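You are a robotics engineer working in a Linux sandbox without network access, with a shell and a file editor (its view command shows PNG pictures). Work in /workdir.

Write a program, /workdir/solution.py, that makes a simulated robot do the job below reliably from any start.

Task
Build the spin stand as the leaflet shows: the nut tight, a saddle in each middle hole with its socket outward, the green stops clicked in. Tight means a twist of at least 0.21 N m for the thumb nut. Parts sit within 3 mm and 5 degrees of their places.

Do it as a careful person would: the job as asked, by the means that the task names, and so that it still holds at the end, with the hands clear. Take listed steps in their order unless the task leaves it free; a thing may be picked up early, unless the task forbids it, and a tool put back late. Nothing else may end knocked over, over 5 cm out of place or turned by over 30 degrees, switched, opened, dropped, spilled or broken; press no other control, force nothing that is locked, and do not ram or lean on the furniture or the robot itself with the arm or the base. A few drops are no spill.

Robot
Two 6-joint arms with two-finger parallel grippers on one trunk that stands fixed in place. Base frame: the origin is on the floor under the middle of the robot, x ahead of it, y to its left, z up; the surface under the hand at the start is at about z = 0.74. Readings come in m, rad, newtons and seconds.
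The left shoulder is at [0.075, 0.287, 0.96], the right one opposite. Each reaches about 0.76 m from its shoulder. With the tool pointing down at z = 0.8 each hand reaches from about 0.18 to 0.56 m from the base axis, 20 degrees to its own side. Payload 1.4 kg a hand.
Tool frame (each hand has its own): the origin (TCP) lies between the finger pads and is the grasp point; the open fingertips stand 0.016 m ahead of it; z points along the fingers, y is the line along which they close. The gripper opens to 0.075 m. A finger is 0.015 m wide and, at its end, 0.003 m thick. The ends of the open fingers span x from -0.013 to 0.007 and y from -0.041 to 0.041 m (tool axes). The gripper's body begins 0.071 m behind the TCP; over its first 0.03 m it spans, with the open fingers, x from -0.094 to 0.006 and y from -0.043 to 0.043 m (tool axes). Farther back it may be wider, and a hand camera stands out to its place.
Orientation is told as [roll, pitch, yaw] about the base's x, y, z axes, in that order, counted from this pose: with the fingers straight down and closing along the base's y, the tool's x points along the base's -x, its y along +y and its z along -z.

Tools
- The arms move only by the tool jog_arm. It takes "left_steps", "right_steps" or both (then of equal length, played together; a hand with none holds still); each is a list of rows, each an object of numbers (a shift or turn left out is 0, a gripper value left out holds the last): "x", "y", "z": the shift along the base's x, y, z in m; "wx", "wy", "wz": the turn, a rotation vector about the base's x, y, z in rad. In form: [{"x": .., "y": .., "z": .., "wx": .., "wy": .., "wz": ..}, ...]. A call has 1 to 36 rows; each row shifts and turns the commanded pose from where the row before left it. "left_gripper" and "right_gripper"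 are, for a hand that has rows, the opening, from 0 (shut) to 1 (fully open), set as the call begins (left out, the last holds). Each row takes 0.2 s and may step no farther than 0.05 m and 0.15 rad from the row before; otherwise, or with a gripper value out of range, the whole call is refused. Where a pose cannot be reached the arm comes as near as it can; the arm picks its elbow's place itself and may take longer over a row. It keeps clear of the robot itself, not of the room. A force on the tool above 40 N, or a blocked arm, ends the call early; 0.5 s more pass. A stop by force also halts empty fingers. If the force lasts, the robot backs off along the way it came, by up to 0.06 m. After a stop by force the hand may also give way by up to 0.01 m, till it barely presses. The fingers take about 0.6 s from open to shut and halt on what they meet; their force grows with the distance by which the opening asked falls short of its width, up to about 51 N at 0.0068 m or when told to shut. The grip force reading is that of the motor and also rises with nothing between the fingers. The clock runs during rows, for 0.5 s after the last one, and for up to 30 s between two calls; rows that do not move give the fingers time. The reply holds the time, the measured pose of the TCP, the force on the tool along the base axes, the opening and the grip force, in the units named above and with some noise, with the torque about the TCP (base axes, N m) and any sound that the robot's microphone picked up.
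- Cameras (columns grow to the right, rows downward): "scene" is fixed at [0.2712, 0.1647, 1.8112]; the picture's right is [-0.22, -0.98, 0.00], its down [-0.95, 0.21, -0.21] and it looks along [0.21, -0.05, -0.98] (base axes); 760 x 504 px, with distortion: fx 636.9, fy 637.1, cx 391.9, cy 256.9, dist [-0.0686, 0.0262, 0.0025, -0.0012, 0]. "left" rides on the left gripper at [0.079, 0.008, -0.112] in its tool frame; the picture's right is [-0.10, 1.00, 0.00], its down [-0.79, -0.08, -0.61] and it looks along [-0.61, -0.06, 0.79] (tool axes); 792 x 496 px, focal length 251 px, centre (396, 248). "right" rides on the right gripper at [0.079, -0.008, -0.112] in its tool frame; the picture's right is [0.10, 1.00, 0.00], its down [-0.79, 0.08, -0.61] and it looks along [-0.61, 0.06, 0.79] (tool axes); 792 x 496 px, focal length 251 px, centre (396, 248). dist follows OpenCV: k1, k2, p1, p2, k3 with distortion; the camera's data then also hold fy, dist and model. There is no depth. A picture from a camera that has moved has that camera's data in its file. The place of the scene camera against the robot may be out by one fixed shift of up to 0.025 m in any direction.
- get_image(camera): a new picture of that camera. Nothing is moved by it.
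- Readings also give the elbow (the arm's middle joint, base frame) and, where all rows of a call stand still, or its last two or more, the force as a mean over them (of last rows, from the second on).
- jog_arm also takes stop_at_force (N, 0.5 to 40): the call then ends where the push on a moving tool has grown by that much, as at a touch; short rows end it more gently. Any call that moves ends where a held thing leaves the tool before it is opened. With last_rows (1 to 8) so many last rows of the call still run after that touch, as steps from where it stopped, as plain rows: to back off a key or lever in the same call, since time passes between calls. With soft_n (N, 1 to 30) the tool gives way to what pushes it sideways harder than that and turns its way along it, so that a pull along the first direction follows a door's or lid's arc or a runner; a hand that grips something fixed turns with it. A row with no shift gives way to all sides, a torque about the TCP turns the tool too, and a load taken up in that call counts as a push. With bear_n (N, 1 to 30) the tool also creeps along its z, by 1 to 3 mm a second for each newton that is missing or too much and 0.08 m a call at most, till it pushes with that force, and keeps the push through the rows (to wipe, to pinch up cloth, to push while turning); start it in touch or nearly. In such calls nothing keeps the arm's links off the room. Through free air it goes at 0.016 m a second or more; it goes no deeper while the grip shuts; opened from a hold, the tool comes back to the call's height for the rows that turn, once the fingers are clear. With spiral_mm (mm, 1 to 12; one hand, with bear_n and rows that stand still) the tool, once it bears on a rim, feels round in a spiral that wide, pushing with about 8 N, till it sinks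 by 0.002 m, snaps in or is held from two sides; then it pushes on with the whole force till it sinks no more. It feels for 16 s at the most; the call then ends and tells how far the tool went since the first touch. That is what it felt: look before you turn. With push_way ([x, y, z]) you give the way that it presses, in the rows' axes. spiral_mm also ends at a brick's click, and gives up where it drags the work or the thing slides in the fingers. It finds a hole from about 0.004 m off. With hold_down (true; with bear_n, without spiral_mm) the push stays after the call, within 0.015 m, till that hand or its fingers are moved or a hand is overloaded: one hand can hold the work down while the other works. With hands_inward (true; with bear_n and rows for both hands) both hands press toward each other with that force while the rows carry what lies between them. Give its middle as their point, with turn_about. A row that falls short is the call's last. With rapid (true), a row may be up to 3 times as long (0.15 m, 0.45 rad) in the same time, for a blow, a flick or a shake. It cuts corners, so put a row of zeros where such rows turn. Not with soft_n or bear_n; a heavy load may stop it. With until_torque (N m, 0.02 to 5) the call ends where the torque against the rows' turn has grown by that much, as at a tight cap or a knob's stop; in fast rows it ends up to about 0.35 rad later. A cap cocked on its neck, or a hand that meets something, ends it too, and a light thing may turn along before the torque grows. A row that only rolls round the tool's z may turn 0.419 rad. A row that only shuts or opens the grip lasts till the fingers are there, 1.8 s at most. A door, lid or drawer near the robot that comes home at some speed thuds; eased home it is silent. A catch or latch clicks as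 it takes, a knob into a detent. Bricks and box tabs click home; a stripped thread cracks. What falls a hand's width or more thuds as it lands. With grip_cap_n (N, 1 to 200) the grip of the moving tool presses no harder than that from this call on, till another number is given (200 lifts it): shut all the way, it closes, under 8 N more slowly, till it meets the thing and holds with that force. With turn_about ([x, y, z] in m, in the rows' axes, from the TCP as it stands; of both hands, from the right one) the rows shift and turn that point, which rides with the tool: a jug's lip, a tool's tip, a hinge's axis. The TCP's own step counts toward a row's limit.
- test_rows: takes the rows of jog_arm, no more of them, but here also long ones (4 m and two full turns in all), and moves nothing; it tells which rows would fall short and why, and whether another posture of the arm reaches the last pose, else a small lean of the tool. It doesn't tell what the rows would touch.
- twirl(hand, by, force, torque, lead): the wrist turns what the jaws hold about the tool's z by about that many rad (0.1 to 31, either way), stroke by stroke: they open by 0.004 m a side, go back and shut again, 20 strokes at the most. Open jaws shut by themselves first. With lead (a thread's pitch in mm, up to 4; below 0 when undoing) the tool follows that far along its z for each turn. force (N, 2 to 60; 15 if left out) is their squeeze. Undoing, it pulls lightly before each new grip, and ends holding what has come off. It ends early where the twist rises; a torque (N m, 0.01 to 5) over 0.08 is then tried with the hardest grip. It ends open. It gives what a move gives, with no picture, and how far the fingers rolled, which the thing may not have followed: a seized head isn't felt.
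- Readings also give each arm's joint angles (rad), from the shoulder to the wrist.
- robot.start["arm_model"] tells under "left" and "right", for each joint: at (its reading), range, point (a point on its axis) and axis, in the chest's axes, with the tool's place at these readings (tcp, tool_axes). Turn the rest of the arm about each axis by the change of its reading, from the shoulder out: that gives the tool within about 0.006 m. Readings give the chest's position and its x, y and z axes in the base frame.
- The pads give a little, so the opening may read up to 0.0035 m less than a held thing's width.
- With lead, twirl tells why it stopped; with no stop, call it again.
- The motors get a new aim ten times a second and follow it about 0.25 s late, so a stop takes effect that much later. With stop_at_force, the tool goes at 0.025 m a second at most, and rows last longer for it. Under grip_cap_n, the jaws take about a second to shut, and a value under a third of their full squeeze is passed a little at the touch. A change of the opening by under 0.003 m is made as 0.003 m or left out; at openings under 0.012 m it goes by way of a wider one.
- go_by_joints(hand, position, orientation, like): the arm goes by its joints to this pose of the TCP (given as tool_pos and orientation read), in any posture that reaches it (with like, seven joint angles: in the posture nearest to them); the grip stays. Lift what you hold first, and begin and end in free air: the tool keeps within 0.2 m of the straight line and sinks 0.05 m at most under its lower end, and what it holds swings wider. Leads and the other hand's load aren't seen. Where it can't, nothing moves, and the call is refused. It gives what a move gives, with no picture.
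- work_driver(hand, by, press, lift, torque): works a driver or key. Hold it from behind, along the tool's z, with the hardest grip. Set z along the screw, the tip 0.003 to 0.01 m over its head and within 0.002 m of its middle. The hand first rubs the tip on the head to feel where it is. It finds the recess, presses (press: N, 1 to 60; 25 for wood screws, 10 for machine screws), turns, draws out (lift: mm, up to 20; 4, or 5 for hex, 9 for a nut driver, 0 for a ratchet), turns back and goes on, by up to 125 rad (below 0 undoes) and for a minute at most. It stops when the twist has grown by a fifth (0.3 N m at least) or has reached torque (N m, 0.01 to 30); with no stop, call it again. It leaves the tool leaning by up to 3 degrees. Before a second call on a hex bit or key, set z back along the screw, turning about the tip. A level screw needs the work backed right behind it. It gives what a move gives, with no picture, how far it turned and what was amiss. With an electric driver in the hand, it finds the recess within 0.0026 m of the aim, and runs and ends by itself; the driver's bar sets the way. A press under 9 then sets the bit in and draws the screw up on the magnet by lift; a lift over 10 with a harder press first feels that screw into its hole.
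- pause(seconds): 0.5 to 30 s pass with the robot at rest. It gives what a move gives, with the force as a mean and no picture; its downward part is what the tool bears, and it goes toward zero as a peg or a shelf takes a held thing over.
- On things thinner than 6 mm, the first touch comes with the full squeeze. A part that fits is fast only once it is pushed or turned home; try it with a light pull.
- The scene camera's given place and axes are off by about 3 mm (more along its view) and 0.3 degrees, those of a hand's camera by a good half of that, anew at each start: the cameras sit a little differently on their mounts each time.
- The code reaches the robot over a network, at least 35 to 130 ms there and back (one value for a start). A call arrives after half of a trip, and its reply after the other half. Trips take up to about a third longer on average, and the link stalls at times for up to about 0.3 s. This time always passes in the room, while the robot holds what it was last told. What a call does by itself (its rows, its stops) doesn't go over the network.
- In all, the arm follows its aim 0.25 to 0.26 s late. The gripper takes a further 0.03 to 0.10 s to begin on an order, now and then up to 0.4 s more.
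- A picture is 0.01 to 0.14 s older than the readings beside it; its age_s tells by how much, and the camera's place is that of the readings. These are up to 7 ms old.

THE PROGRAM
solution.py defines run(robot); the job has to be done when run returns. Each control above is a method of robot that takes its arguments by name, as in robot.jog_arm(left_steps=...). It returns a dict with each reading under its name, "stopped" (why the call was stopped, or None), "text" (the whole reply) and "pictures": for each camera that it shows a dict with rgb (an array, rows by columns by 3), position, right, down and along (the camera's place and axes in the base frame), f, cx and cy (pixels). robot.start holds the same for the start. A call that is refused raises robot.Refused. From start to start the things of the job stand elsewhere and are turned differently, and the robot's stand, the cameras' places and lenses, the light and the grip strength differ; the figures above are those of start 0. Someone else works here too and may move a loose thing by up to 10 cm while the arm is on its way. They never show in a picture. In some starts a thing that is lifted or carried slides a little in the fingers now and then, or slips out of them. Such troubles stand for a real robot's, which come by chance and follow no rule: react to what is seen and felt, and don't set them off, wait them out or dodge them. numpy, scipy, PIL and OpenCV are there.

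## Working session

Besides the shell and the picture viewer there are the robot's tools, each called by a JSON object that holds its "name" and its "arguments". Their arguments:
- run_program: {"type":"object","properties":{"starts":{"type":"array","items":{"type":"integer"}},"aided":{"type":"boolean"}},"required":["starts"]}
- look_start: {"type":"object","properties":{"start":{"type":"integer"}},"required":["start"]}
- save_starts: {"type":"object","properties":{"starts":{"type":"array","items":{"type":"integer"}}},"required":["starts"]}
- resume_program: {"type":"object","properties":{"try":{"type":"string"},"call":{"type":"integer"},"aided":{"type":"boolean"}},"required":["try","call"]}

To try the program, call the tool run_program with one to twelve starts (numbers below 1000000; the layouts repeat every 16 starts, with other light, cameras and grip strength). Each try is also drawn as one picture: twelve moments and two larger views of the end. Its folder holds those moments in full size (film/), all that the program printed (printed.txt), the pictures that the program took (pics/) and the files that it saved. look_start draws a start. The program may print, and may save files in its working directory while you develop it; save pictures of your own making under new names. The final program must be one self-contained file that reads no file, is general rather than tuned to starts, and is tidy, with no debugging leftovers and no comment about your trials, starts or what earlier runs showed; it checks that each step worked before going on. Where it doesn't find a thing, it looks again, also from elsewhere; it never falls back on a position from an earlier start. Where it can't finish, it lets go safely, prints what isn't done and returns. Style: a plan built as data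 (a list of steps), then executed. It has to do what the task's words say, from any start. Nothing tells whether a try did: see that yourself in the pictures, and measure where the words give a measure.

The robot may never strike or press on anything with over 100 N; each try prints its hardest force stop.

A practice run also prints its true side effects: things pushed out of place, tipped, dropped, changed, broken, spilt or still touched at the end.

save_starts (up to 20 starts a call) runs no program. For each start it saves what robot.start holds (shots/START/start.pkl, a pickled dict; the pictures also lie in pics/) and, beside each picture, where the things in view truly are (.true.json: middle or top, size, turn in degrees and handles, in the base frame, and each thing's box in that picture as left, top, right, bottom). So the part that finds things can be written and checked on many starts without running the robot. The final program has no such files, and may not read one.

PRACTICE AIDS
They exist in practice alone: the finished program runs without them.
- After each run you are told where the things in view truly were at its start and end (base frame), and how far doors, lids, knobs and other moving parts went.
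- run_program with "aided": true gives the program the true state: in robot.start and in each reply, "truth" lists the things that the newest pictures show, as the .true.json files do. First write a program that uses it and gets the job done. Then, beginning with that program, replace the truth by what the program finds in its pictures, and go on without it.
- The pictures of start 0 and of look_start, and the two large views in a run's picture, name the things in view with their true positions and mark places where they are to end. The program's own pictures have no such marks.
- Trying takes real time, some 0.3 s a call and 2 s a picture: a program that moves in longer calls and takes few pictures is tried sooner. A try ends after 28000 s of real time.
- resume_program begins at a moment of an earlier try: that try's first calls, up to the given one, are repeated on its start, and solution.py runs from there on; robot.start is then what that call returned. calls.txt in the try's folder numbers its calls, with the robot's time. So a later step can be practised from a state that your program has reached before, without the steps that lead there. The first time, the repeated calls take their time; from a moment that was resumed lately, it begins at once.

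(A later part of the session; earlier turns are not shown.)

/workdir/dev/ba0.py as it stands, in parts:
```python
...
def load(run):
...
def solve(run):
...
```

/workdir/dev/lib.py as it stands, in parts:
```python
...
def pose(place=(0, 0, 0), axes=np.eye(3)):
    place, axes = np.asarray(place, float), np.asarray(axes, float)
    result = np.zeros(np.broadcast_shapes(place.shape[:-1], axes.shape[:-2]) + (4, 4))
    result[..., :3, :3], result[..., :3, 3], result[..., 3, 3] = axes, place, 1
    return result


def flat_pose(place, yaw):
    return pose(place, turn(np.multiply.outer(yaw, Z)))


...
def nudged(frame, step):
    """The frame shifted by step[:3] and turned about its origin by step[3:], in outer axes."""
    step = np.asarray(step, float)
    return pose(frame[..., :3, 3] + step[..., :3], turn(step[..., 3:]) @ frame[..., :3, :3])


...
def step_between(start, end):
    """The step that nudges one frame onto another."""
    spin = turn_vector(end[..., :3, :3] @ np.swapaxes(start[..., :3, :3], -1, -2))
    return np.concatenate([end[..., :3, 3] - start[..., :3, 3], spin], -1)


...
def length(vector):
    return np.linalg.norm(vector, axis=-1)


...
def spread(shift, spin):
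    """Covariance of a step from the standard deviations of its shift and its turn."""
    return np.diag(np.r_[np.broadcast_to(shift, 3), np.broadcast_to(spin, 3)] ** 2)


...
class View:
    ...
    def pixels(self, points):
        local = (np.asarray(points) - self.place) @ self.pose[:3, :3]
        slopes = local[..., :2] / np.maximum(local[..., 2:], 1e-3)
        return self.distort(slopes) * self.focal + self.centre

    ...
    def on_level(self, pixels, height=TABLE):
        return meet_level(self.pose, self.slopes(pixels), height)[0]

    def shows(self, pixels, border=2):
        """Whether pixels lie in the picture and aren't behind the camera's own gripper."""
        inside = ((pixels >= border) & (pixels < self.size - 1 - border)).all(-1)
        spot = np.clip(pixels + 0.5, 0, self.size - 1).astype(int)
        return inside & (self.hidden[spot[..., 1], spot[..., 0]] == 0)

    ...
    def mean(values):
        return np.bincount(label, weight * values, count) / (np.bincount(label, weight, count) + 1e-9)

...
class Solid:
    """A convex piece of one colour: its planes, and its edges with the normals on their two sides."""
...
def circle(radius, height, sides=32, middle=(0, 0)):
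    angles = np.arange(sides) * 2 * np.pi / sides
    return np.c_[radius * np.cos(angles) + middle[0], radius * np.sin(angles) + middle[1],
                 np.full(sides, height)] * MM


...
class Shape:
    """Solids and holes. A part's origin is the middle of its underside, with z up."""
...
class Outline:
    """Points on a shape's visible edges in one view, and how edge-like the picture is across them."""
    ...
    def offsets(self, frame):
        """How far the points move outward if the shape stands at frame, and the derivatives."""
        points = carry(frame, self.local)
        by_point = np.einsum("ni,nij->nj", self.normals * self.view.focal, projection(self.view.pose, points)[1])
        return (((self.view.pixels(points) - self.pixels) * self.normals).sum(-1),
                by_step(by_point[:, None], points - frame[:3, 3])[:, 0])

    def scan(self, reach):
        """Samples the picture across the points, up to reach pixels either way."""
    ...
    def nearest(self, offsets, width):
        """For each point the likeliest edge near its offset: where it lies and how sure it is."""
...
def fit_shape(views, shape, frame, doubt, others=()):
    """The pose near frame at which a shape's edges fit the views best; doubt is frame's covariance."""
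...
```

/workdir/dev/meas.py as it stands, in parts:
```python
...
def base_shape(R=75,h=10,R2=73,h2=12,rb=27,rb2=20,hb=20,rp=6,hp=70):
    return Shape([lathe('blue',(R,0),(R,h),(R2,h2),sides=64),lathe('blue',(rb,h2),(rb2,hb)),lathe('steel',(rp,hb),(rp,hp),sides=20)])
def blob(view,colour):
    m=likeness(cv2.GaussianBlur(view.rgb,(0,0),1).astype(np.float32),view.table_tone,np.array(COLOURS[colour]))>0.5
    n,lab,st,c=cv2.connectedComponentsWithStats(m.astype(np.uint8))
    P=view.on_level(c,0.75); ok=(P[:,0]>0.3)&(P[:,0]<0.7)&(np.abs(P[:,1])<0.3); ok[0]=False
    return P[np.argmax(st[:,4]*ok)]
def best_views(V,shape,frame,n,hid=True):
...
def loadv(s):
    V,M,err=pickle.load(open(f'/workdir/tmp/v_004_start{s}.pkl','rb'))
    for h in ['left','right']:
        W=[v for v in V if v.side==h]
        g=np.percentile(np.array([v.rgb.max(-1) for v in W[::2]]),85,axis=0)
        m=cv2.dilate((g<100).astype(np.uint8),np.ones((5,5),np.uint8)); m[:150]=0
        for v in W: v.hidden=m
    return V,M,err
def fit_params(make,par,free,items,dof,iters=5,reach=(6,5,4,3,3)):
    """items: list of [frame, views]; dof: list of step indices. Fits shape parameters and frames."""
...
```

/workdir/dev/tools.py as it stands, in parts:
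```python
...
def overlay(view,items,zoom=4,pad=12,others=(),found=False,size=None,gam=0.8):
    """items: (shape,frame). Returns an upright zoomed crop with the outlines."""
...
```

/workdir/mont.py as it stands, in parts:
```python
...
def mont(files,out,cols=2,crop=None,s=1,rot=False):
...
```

View /workdir/tmp/a.png

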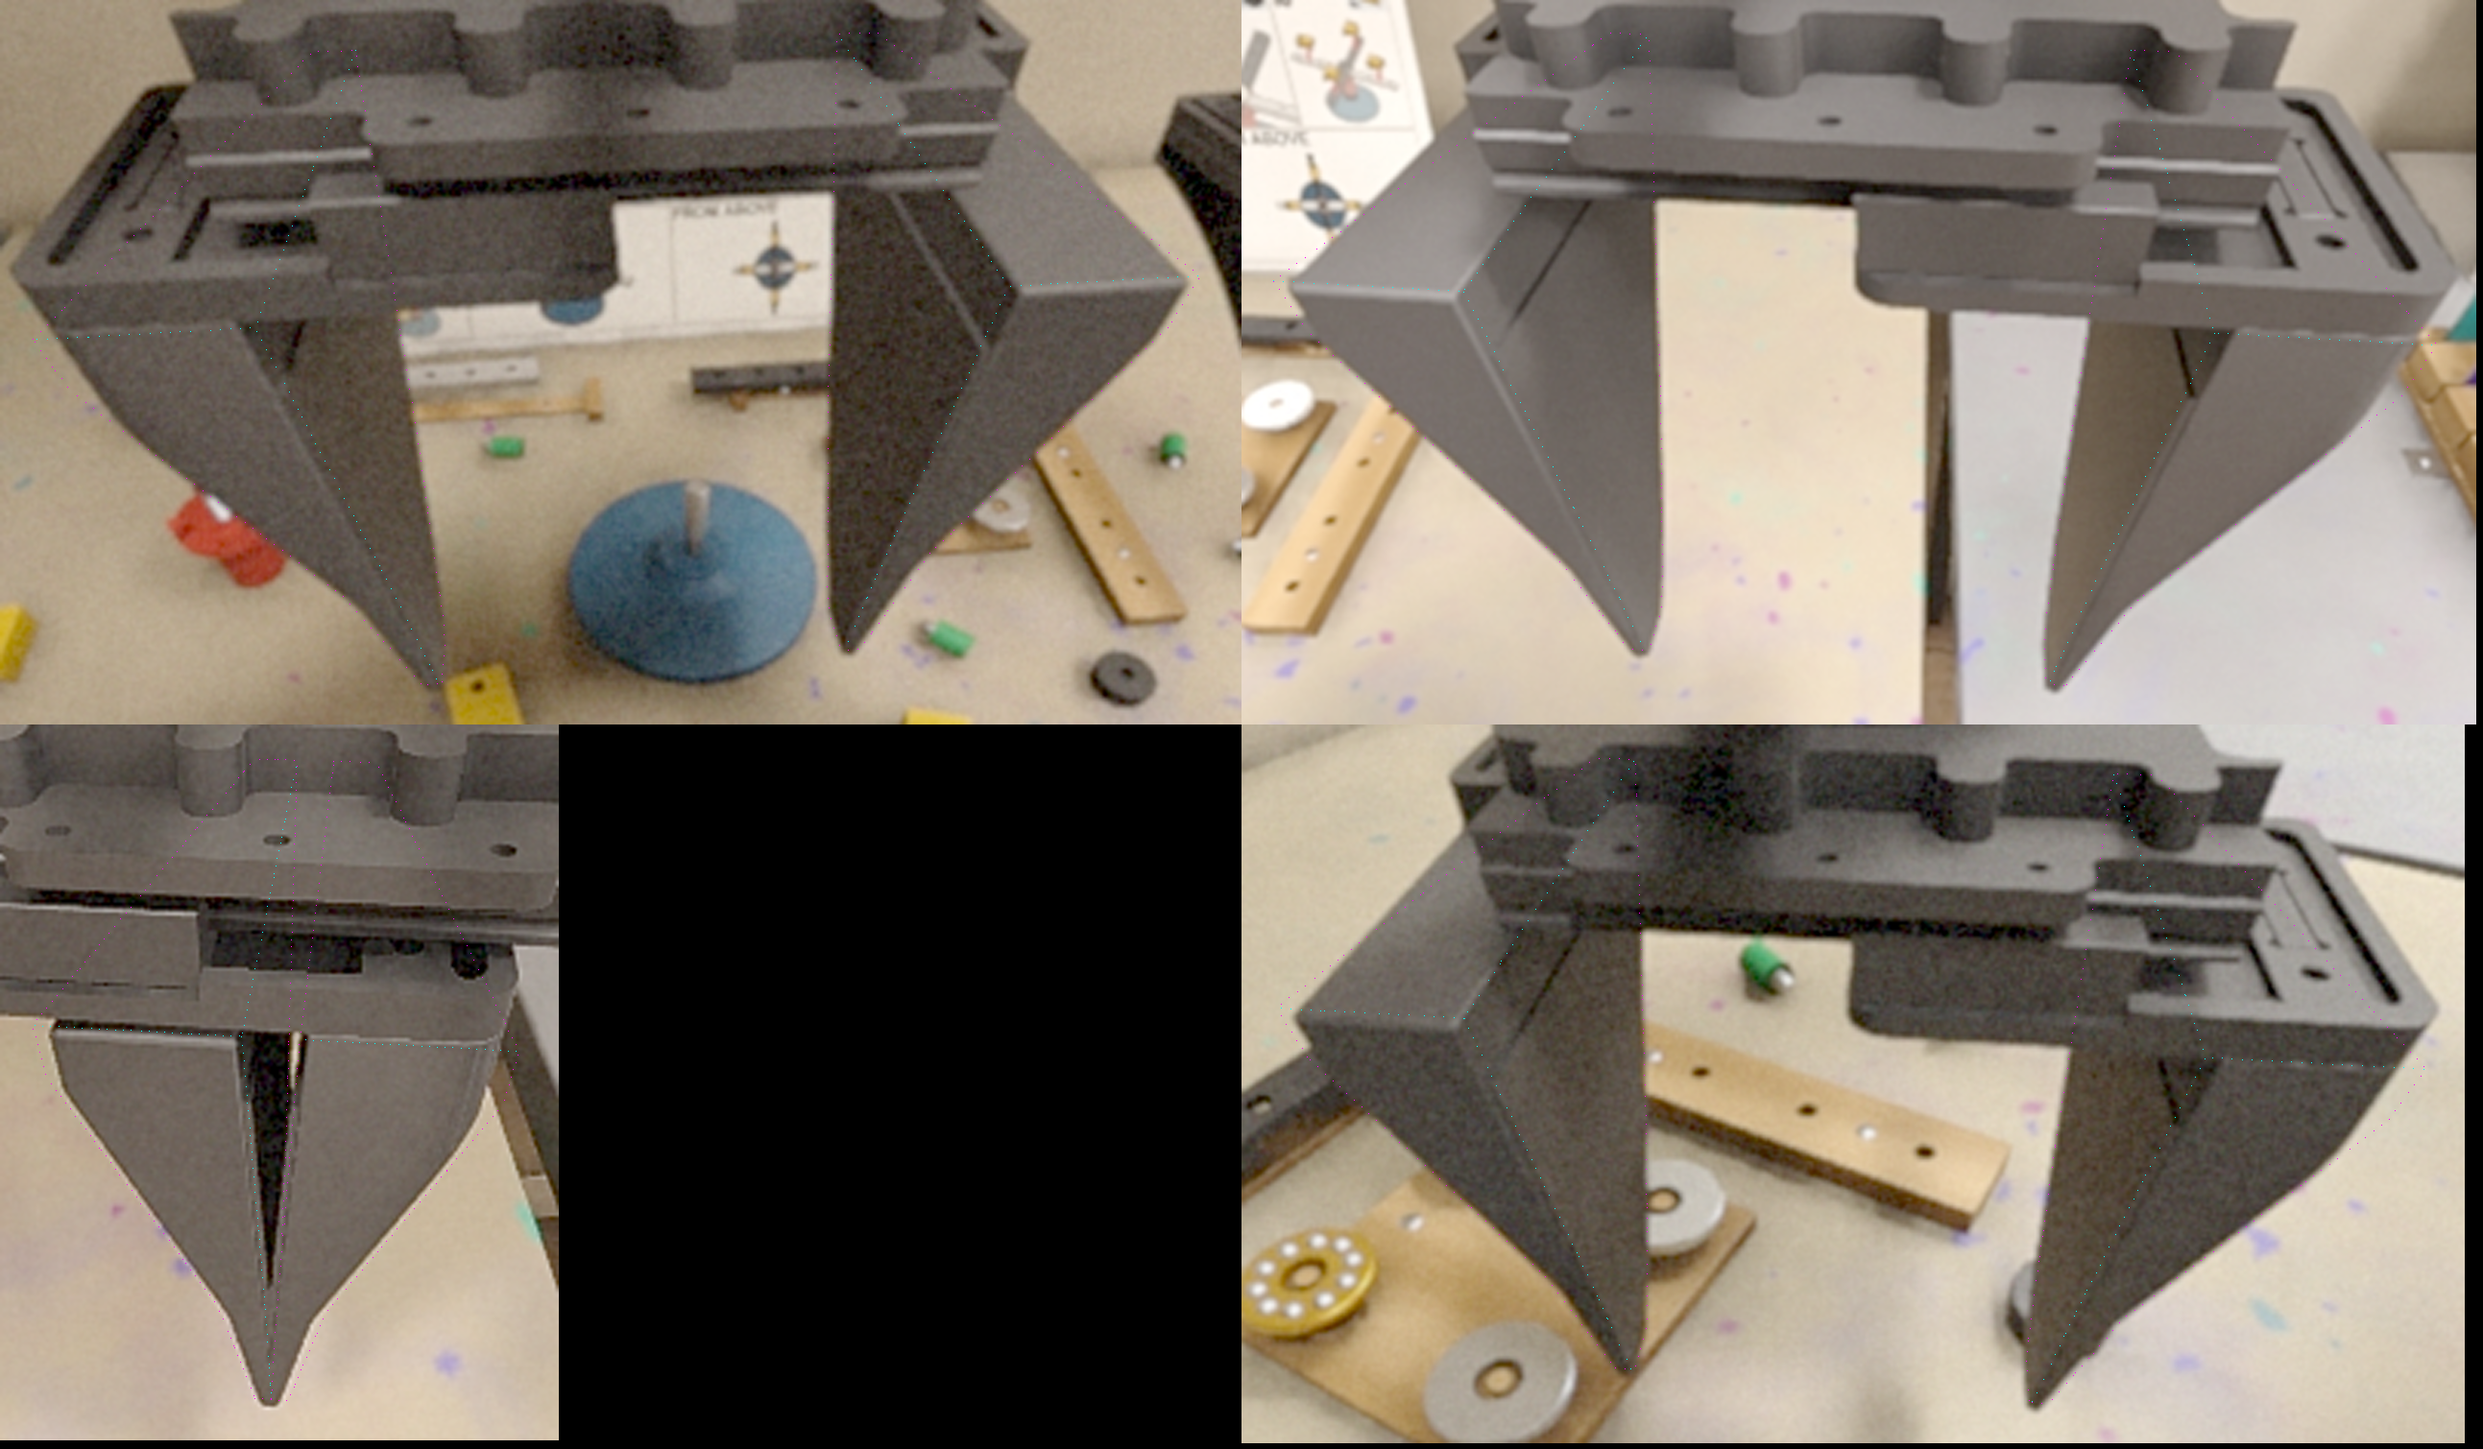

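```bash
cd /workdir/dev; cat > fing2.py <<'E'
from meas import *
def fingers(opening,fx=7,y0=3.0,y1=8.3,z1=-14.8,y2=24,bx0=-6.6,bx1=-31,bx2=-44,tz=15,ty=2.0,py=0.5,tx1=-3):
    S=[]
    for s in (1,-1):
        mid=[(fx,py,z1),(fx,y1,z1),(bx1,py,z1),(bx1,py+3,z1)]
        low=[(fx,0,tz-1.5),(fx,y0,tz-1.5),(fx-1.5,0,tz),(fx-1.5,ty,tz),(tx1,0,tz),(tx1,ty,tz),(bx0,0,12.4),(bx0,ty,12.4)]
        up=[(fx,y2,-55),(fx,3,-55),(bx2,1.9,-29.4),(bx2,5,-29.4),(bx2-22,3,-55),(bx2-22,10,-55)]
        for P in (low+mid,mid+up): S.append(Solid((np.array(P)+(0,opening*500,0))*(1,s,1)*MM,'black'))
    sh=Shape(S); m=sh.edges[:,:2].mean(1); keep=(m[:,2]>-0.05)&(m[:,0]>-0.045)&~((m[:,0]>(fx-1)*MM)&(np.abs(m[:,1])<opening/2+0.0031)&(m[:,2]<0.008)&(np.abs(m[:,1])-opening/2<0.0028))
    sh.edges,sh.ranges=sh.edges[keep],sh.ranges[keep]
    return sh
if __name__=='__main__':
  I=pickle.load(open('/workdir/tmp/own.pkl','rb'))
  for it in I:
    seen={}
    for v in it[1]: seen.setdefault(round(v.opening,3),[]).append(v)
    it[1]=[v for L in seen.values() for v in L[:2]]
  par=dict(fx=7,y0=3.0,y1=8.3,z1=-14.8,y2=24,bx0=-6.6,bx1=-31,bx2=-44,tz=15,ty=2.0,py=0.5,tx1=-3); free=list(par); p0=dict(par)
  for it,reach in enumerate((5,4,3,3,2.5,2.5)):
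    n=len(free)+6*len(I); H=np.zeros((n,n)); g=np.zeros(n); cache={}; ss=sw=0
    for i,(F,views) in enumerate(I):
        for v in views:
            op=round(v.opening,4)
            if op not in cache: cache[op]=(fingers(op,**par),[fingers(op,**{**par,k:par[k]+0.01}) for k in free])
            S,S2=cache[op]
            o=Outline(v,S,F,[],2.0); o.scan(reach); found,w=o.nearest(np.zeros(len(o)),reach/3); J=o.offsets(F)[1]; w=w*o.rim
            row=np.zeros((len(o),n))
            for j,s2 in enumerate(S2):
                E2=s2.edges[:,:2].reshape(-1,3); t2=cKDTree(E2)
                a=E2[t2.query(S.edges[o.edge,0])[1]]-S.edges[o.edge,0]; b=E2[t2.query(S.edges[o.edge,1])[1]]-S.edges[o.edge,1]
                d=(a+(b-a)*o.part[:,None])@F[:3,:3].T; d[length(d)>5e-5]=0
                row[:,j]=(J[:,:3]*d).sum(1)/0.01
            row[:,len(free)+6*i:len(free)+6*i+6]=J*MM
            H+=row.T@(row*w[:,None]); g+=row.T@(w*found); ss+=(w*found**2).sum(); sw+=w.sum()
        k=len(free)+6*i+np.arange(6); pr=np.r_[[1/1.7**2]*3,[1/2.**2]*3]; H[k,k]+=pr; g[k]-=pr*step_between(np.eye(4),F)/MM
    for j,k in enumerate(free): H[j,j]+=1/2**2; g[j]+=(p0[k]-par[k])/2**2
    x=np.linalg.solve(H,g)
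    for j,k in enumerate(free): par[k]+=x[j]
    for i,item in enumerate(I): item[0]=nudged(item[0],x[len(free)+6*i:len(free)+6*i+6]*MM)
    sd=np.sqrt(np.diag(np.linalg.inv(H)))
    print({k:f'{par[k]:.2f}~{sd[j]:.2f}' for j,k in enumerate(free)},np.sqrt(ss/sw).round(3))
  T=np.array([step_between(np.eye(4),F)*1e3 for F,_ in I]); print(T.mean(0),T.std(0)); print(T[[3,5,1,0]]); print(T[-4:])
  mont([overlay(v,[(fingers(v.opening,**par),it[0])],zoom=2.5,gam=0.5) for it in (I[0],I[-3]) for v in it[1][-1:]],'/workdir/tmp/a.png',2)
E
python3 fing2.py
```

```text
{'fx': '7.32~0.28', 'y0': '2.06~0.06', 'y1': '7.19~0.08', 'z1': '-13.85~0.34', 'y2': '23.86~0.13', 'bx0': '-7.39~0.37', 'bx1': '-29.17~0.49', 'bx2': '-43.32~0.57', 'tz': '14.20~0.28', 'ty': '2.00~2.00', 'py': '0.58~0.08', 'tx1': '-3.66~0.56'} 0.68
{'fx': '7.42~0.28', 'y0': '1.99~0.05', 'y1': '6.81~0.07', 'z1': '-13.42~0.33', 'y2': '24.03~0.12', 'bx0': '-7.63~0.35', 'bx1': '-29.17~0.48', 'bx2': '-42.63~0.59', 'tz': '14.48~0.26', 'ty': '2.00~2.00', 'py': '0.62~0.08', 'tx1': '-3.67~0.71'} 0.33
{'fx': '7.37~0.28', 'y0': '2.02~0.06', 'y1': '6.80~0.07', 'z1': '-13.34~0.32', 'y2': '24.14~0.13', 'bx0': '-7.69~0.36', 'bx1': '-29.21~0.49', 'bx2': '-42.52~0.59', 'tz': '14.55~0.27', 'ty': '2.00~2.00', 'py': '0.64~0.08', 'tx1': '-3.54~0.66'} 0.24
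{'fx': '7.33~0.28', 'y0': '2.06~0.06', 'y1': '6.82~0.07', 'z1': '-13.27~0.31', 'y2': '24.22~0.13', 'bx0': '-7.71~0.35', 'bx1': '-29.25~0.49', 'bx2': '-42.53~0.59', 'tz': '14.61~0.26', 'ty': '2.00~2.00', 'py': '0.66~0.08', 'tx1': '-3.49~0.66'} 0.231
{'fx': '7.27~0.28', 'y0': '2.11~0.06', 'y1': '6.86~0.07', 'z1': '-13.20~0.32', 'y2': '24.30~0.13', 'bx0': '-7.70~0.36', 'bx1': '-29.28~0.50', 'bx2': '-42.53~0.59', 'tz': '14.65~0.27', 'ty': '2.00~2.00', 'py': '0.67~0.08', 'tx1': '-3.41~0.65'} 0.21
{'fx': '7.22~0.28', 'y0': '2.15~0.06', 'y1': '6.89~0.07', 'z1': '-13.14~0.32', 'y2': '24.35~0.13', 'bx0': '-7.70~0.36', 'bx1': '-29.31~0.50', 'bx2': '-42.52~0.59', 'tz': '14.68~0.27', 'ty': '2.00~2.00', 'py': '0.69~0.08', 'tx1': '-3.33~0.64'} 0.207
[ 0.0393  0.272  -0.1994 -0.0077 -0.0456 -0.2281] [1.5782 1.2471 1.5275 1.0755 0.4494 0.8259]
[[-0.4039  3.0742 -1.4956 -0.937   0.0791  0.2543]
 [ 3.328  -1.0053 -2.2453 -1.0256  0.4868  0.6081]
 [-0.9485 -0.0161  0.6859  0.1817 -0.4294 -0.1048]
 [-0.6334  1.9092 -1.7778  0.5037 -0.3168 -0.5169]]
[[-0.3067  3.0683 -1.4828 -1.2405  0.5313 -0.1629]
 [ 3.3709 -0.9974 -2.0549 -1.3933  1.4115  0.4696]
 [-0.5502 -0.2525 -0.6128  0.2666  0.14   -2.2864]
 [-0.5227  1.7749 -2.388  -0.2798 -0.6456 -2.7618]]
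```

```bash
cd /workdir/dev; cat > ../tmp/t9.py <<'E'
import sys; sys.path.insert(0,'/workdir/dev')
from meas import *
V,M,err=loadv(12)
b=fit_shape(best_views(V,base_shape(74.66,14,73,15.5,30,20,28,6,84),pose(np.r_[blob(V[0],'blue')[:2],TABLE]),6),base_shape(74.66,14,73,15.5,30,20,28,6,84),pose(np.r_[blob(V[0],'blue')[:2],TABLE]),spread([6e-3,6e-3,1e-4],1e-4)).frame
print(b[:3,3])
def ortho(h,x0,x1,y0,y1,res=0.5):
    xs=np.arange(x1,x0,-res)*MM; ys=np.arange(y1,y0,-res)*MM
    P=np.stack(np.broadcast_arrays(xs[:,None]+b[0,3],ys[None]+b[1,3],TABLE+h*MM),-1); T=0;W=1e-30
    for v in V:
        p=v.pixels(P); d=P-v.place; r=length(d); w=(v.shows(p)&(d@v.pose[:3,2]>0.02))*((-d[...,2]/r)**2*v.focal[0]/r/1000)**6
        T=T+w[...,None]*cv2.remap(v.rgb,p.astype(np.float32),None,cv2.INTER_LINEAR); W=W+w
    im=np.clip(T/W[...,None]*1.25,0,255).astype(np.uint8)[...,::-1].copy()
    for x in range(int(np.ceil(x0/20))*20,x1,20): cv2.putText(im,str(x),(0,int((x1-x)/res)+4),0,0.35,(0,0,0)); im[int((x1-x)/res)%len(im),30::6]=(255,0,0)
    for y in range(int(np.ceil(y0/20))*20,y1,20): cv2.putText(im,str(y),(int((y1-y)/res)-12,10),0,0.35,(0,0,0)); im[14::6,int((y1-y)/res)%im.shape[1]]=(255,0,0)
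    return im
cv2.imwrite('/workdir/tmp/a.png',np.vstack([ortho(5,-50,215,-330,320),]))
E
python3 ../tmp/t9.py
```

```text
[0.5091 0.0151 0.7402]
```

View /workdir/tmp/a.png

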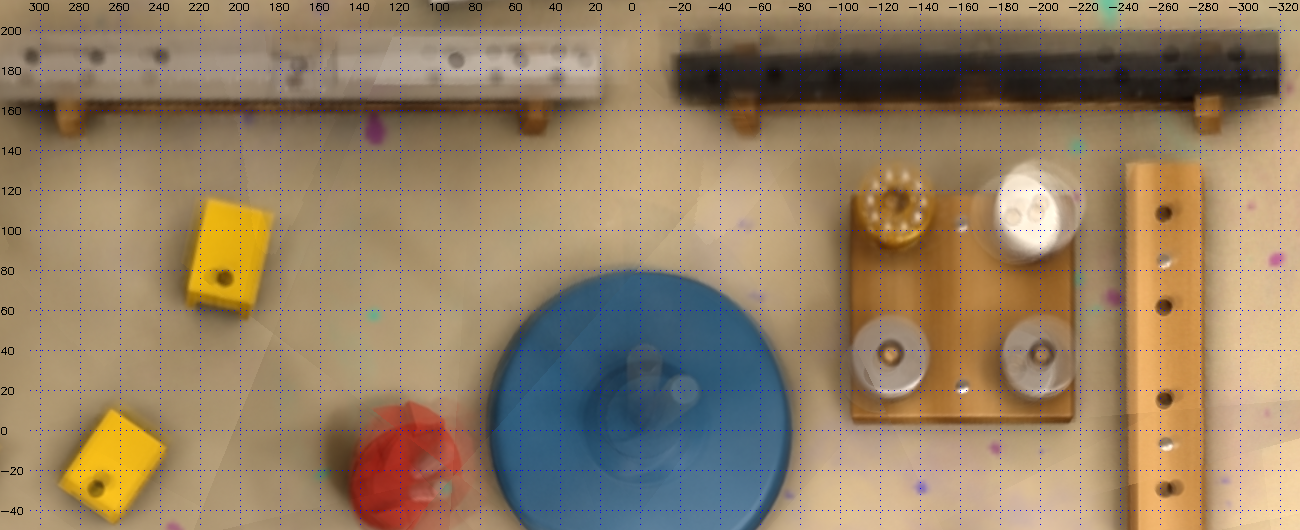

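```bash
cd /workdir/dev; cat > ../tmp/t9.py <<'E'
import sys; sys.path.insert(0,'/workdir/dev')
from meas import *
def tray(a=56,h=5,rp=10,hp=18):
    return Shape([box('wood',(-a,a),(-a,a),(0,h))]+[Solid(np.vstack([circle(rp,z,16,(x,y)) for z in (h,hp)]),'wood') for x in (-35,35) for y in (-35,35)])
def rack(a=94,b=18,h=8): return Shape([box('wood',(-a,a),(-b,b),(0,h))])
def rest(c=115,w=6,l=21,h=12,s=6,t=3): return Shape([box('wood',(-c,c),(-s,s),(0,t))]+[box('wood',(x-w,x+w),(-l,l),(0,h)) for x in (-c,c)])
def leaf(w=200,l=280,t=1.0,a=45):
    a=a*DEG; return Shape([Solid(np.array([(u*np.cos(a)+k*np.sin(a),y,u*np.sin(a)-k*np.cos(a)+t) for u in (0,l) for y in (-w,w) for k in (0,t)])*MM,'white')])
ims=[]
D={s:loadv(s) for s in (0,2)}
B={}
for s,(V,M,err) in D.items():
    S=base_shape(74.66,14,73,15.5,30,20,28,6,84); F=pose(np.r_[blob(V[0],'blue')[:2],TABLE])
    B[s]=fit_shape(best_views(V,S,F,6),S,F,spread([6e-3,6e-3,1e-4],1e-4)).frame[:3,3]
for make,off,yaw,free,starts in ((tray,(60,-160),0,['a','h'],(0,2)),(rack,(35,-260),0,['a','b','h'],(0,2)),(rest,(170,168),np.pi/2,['c','w','l','h','s','t'],(0,))):
    it=[]
    for s in starts:
        F=flat_pose(B[s]+np.r_[off,0]*MM,yaw); it.append([F,best_views(D[s][0],make(),F,10)])
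    if make is rest: F=flat_pose(B[2]+np.r_[170,-168,0]*MM,yaw); it.append([F,best_views(D[2][0],make(),F,10)]); starts=(0,2)
    import inspect; p={k:v.default for k,v in inspect.signature(make).parameters.items()}
    p=fit_params(make,p,free,it,[0,1,5],reach=(8,6,4,3,3)); print([((i[0][:3,3]-B[s])*1e3).round(1) for i,s in zip(it,starts)])
    ims.append(overlay(it[0][1][0],[(make(**p),it[0][0])],size=500))
# leaflet corners by triangulating is not needed: show guesses
for s in (0,2):
    V=D[s][0]; v=V[0]; im=v.rgb[:230,150:600,::-1].copy(); ims.append(im)
mont(ims,'/workdir/tmp/a.png',3)
v=D[0][0][0]; print(v.on_level(np.array([[267,165],[499,116]])), B)
E
python3 ../tmp/t9.py
```

```text
{'a': '54.81~0.03', 'h': '7.25~0.06'} rms 0.36 w 0.31
[array([  59.9, -160.2,    0. ]), array([  60.7, -159.9,    0. ])]
{'a': '92.07~0.05', 'b': '18.02~0.02', 'h': '11.91~0.04'} rms 0.24 w 0.56
[array([  34.8, -262.1,    0. ]), array([  36.2, -262.1,    0. ])]
{'c': '115.11~0.05', 'w': '5.76~0.05', 'l': '19.84~0.09', 'h': '11.16~0.10', 's': '8.05~0.05', 't': '4.03~0.07'} rms 0.28 w 0.5
[array([170.6, 168.2,   0. ]), array([ 171.2, -167.4,    0. ])]
[[ 0.6997  0.2921  0.74  ]
 [ 0.703  -0.1302  0.74  ]] {0: array([0.4553, 0.0582, 0.7397]), 2: array([0.4624, 0.1602, 0.74  ])}
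```

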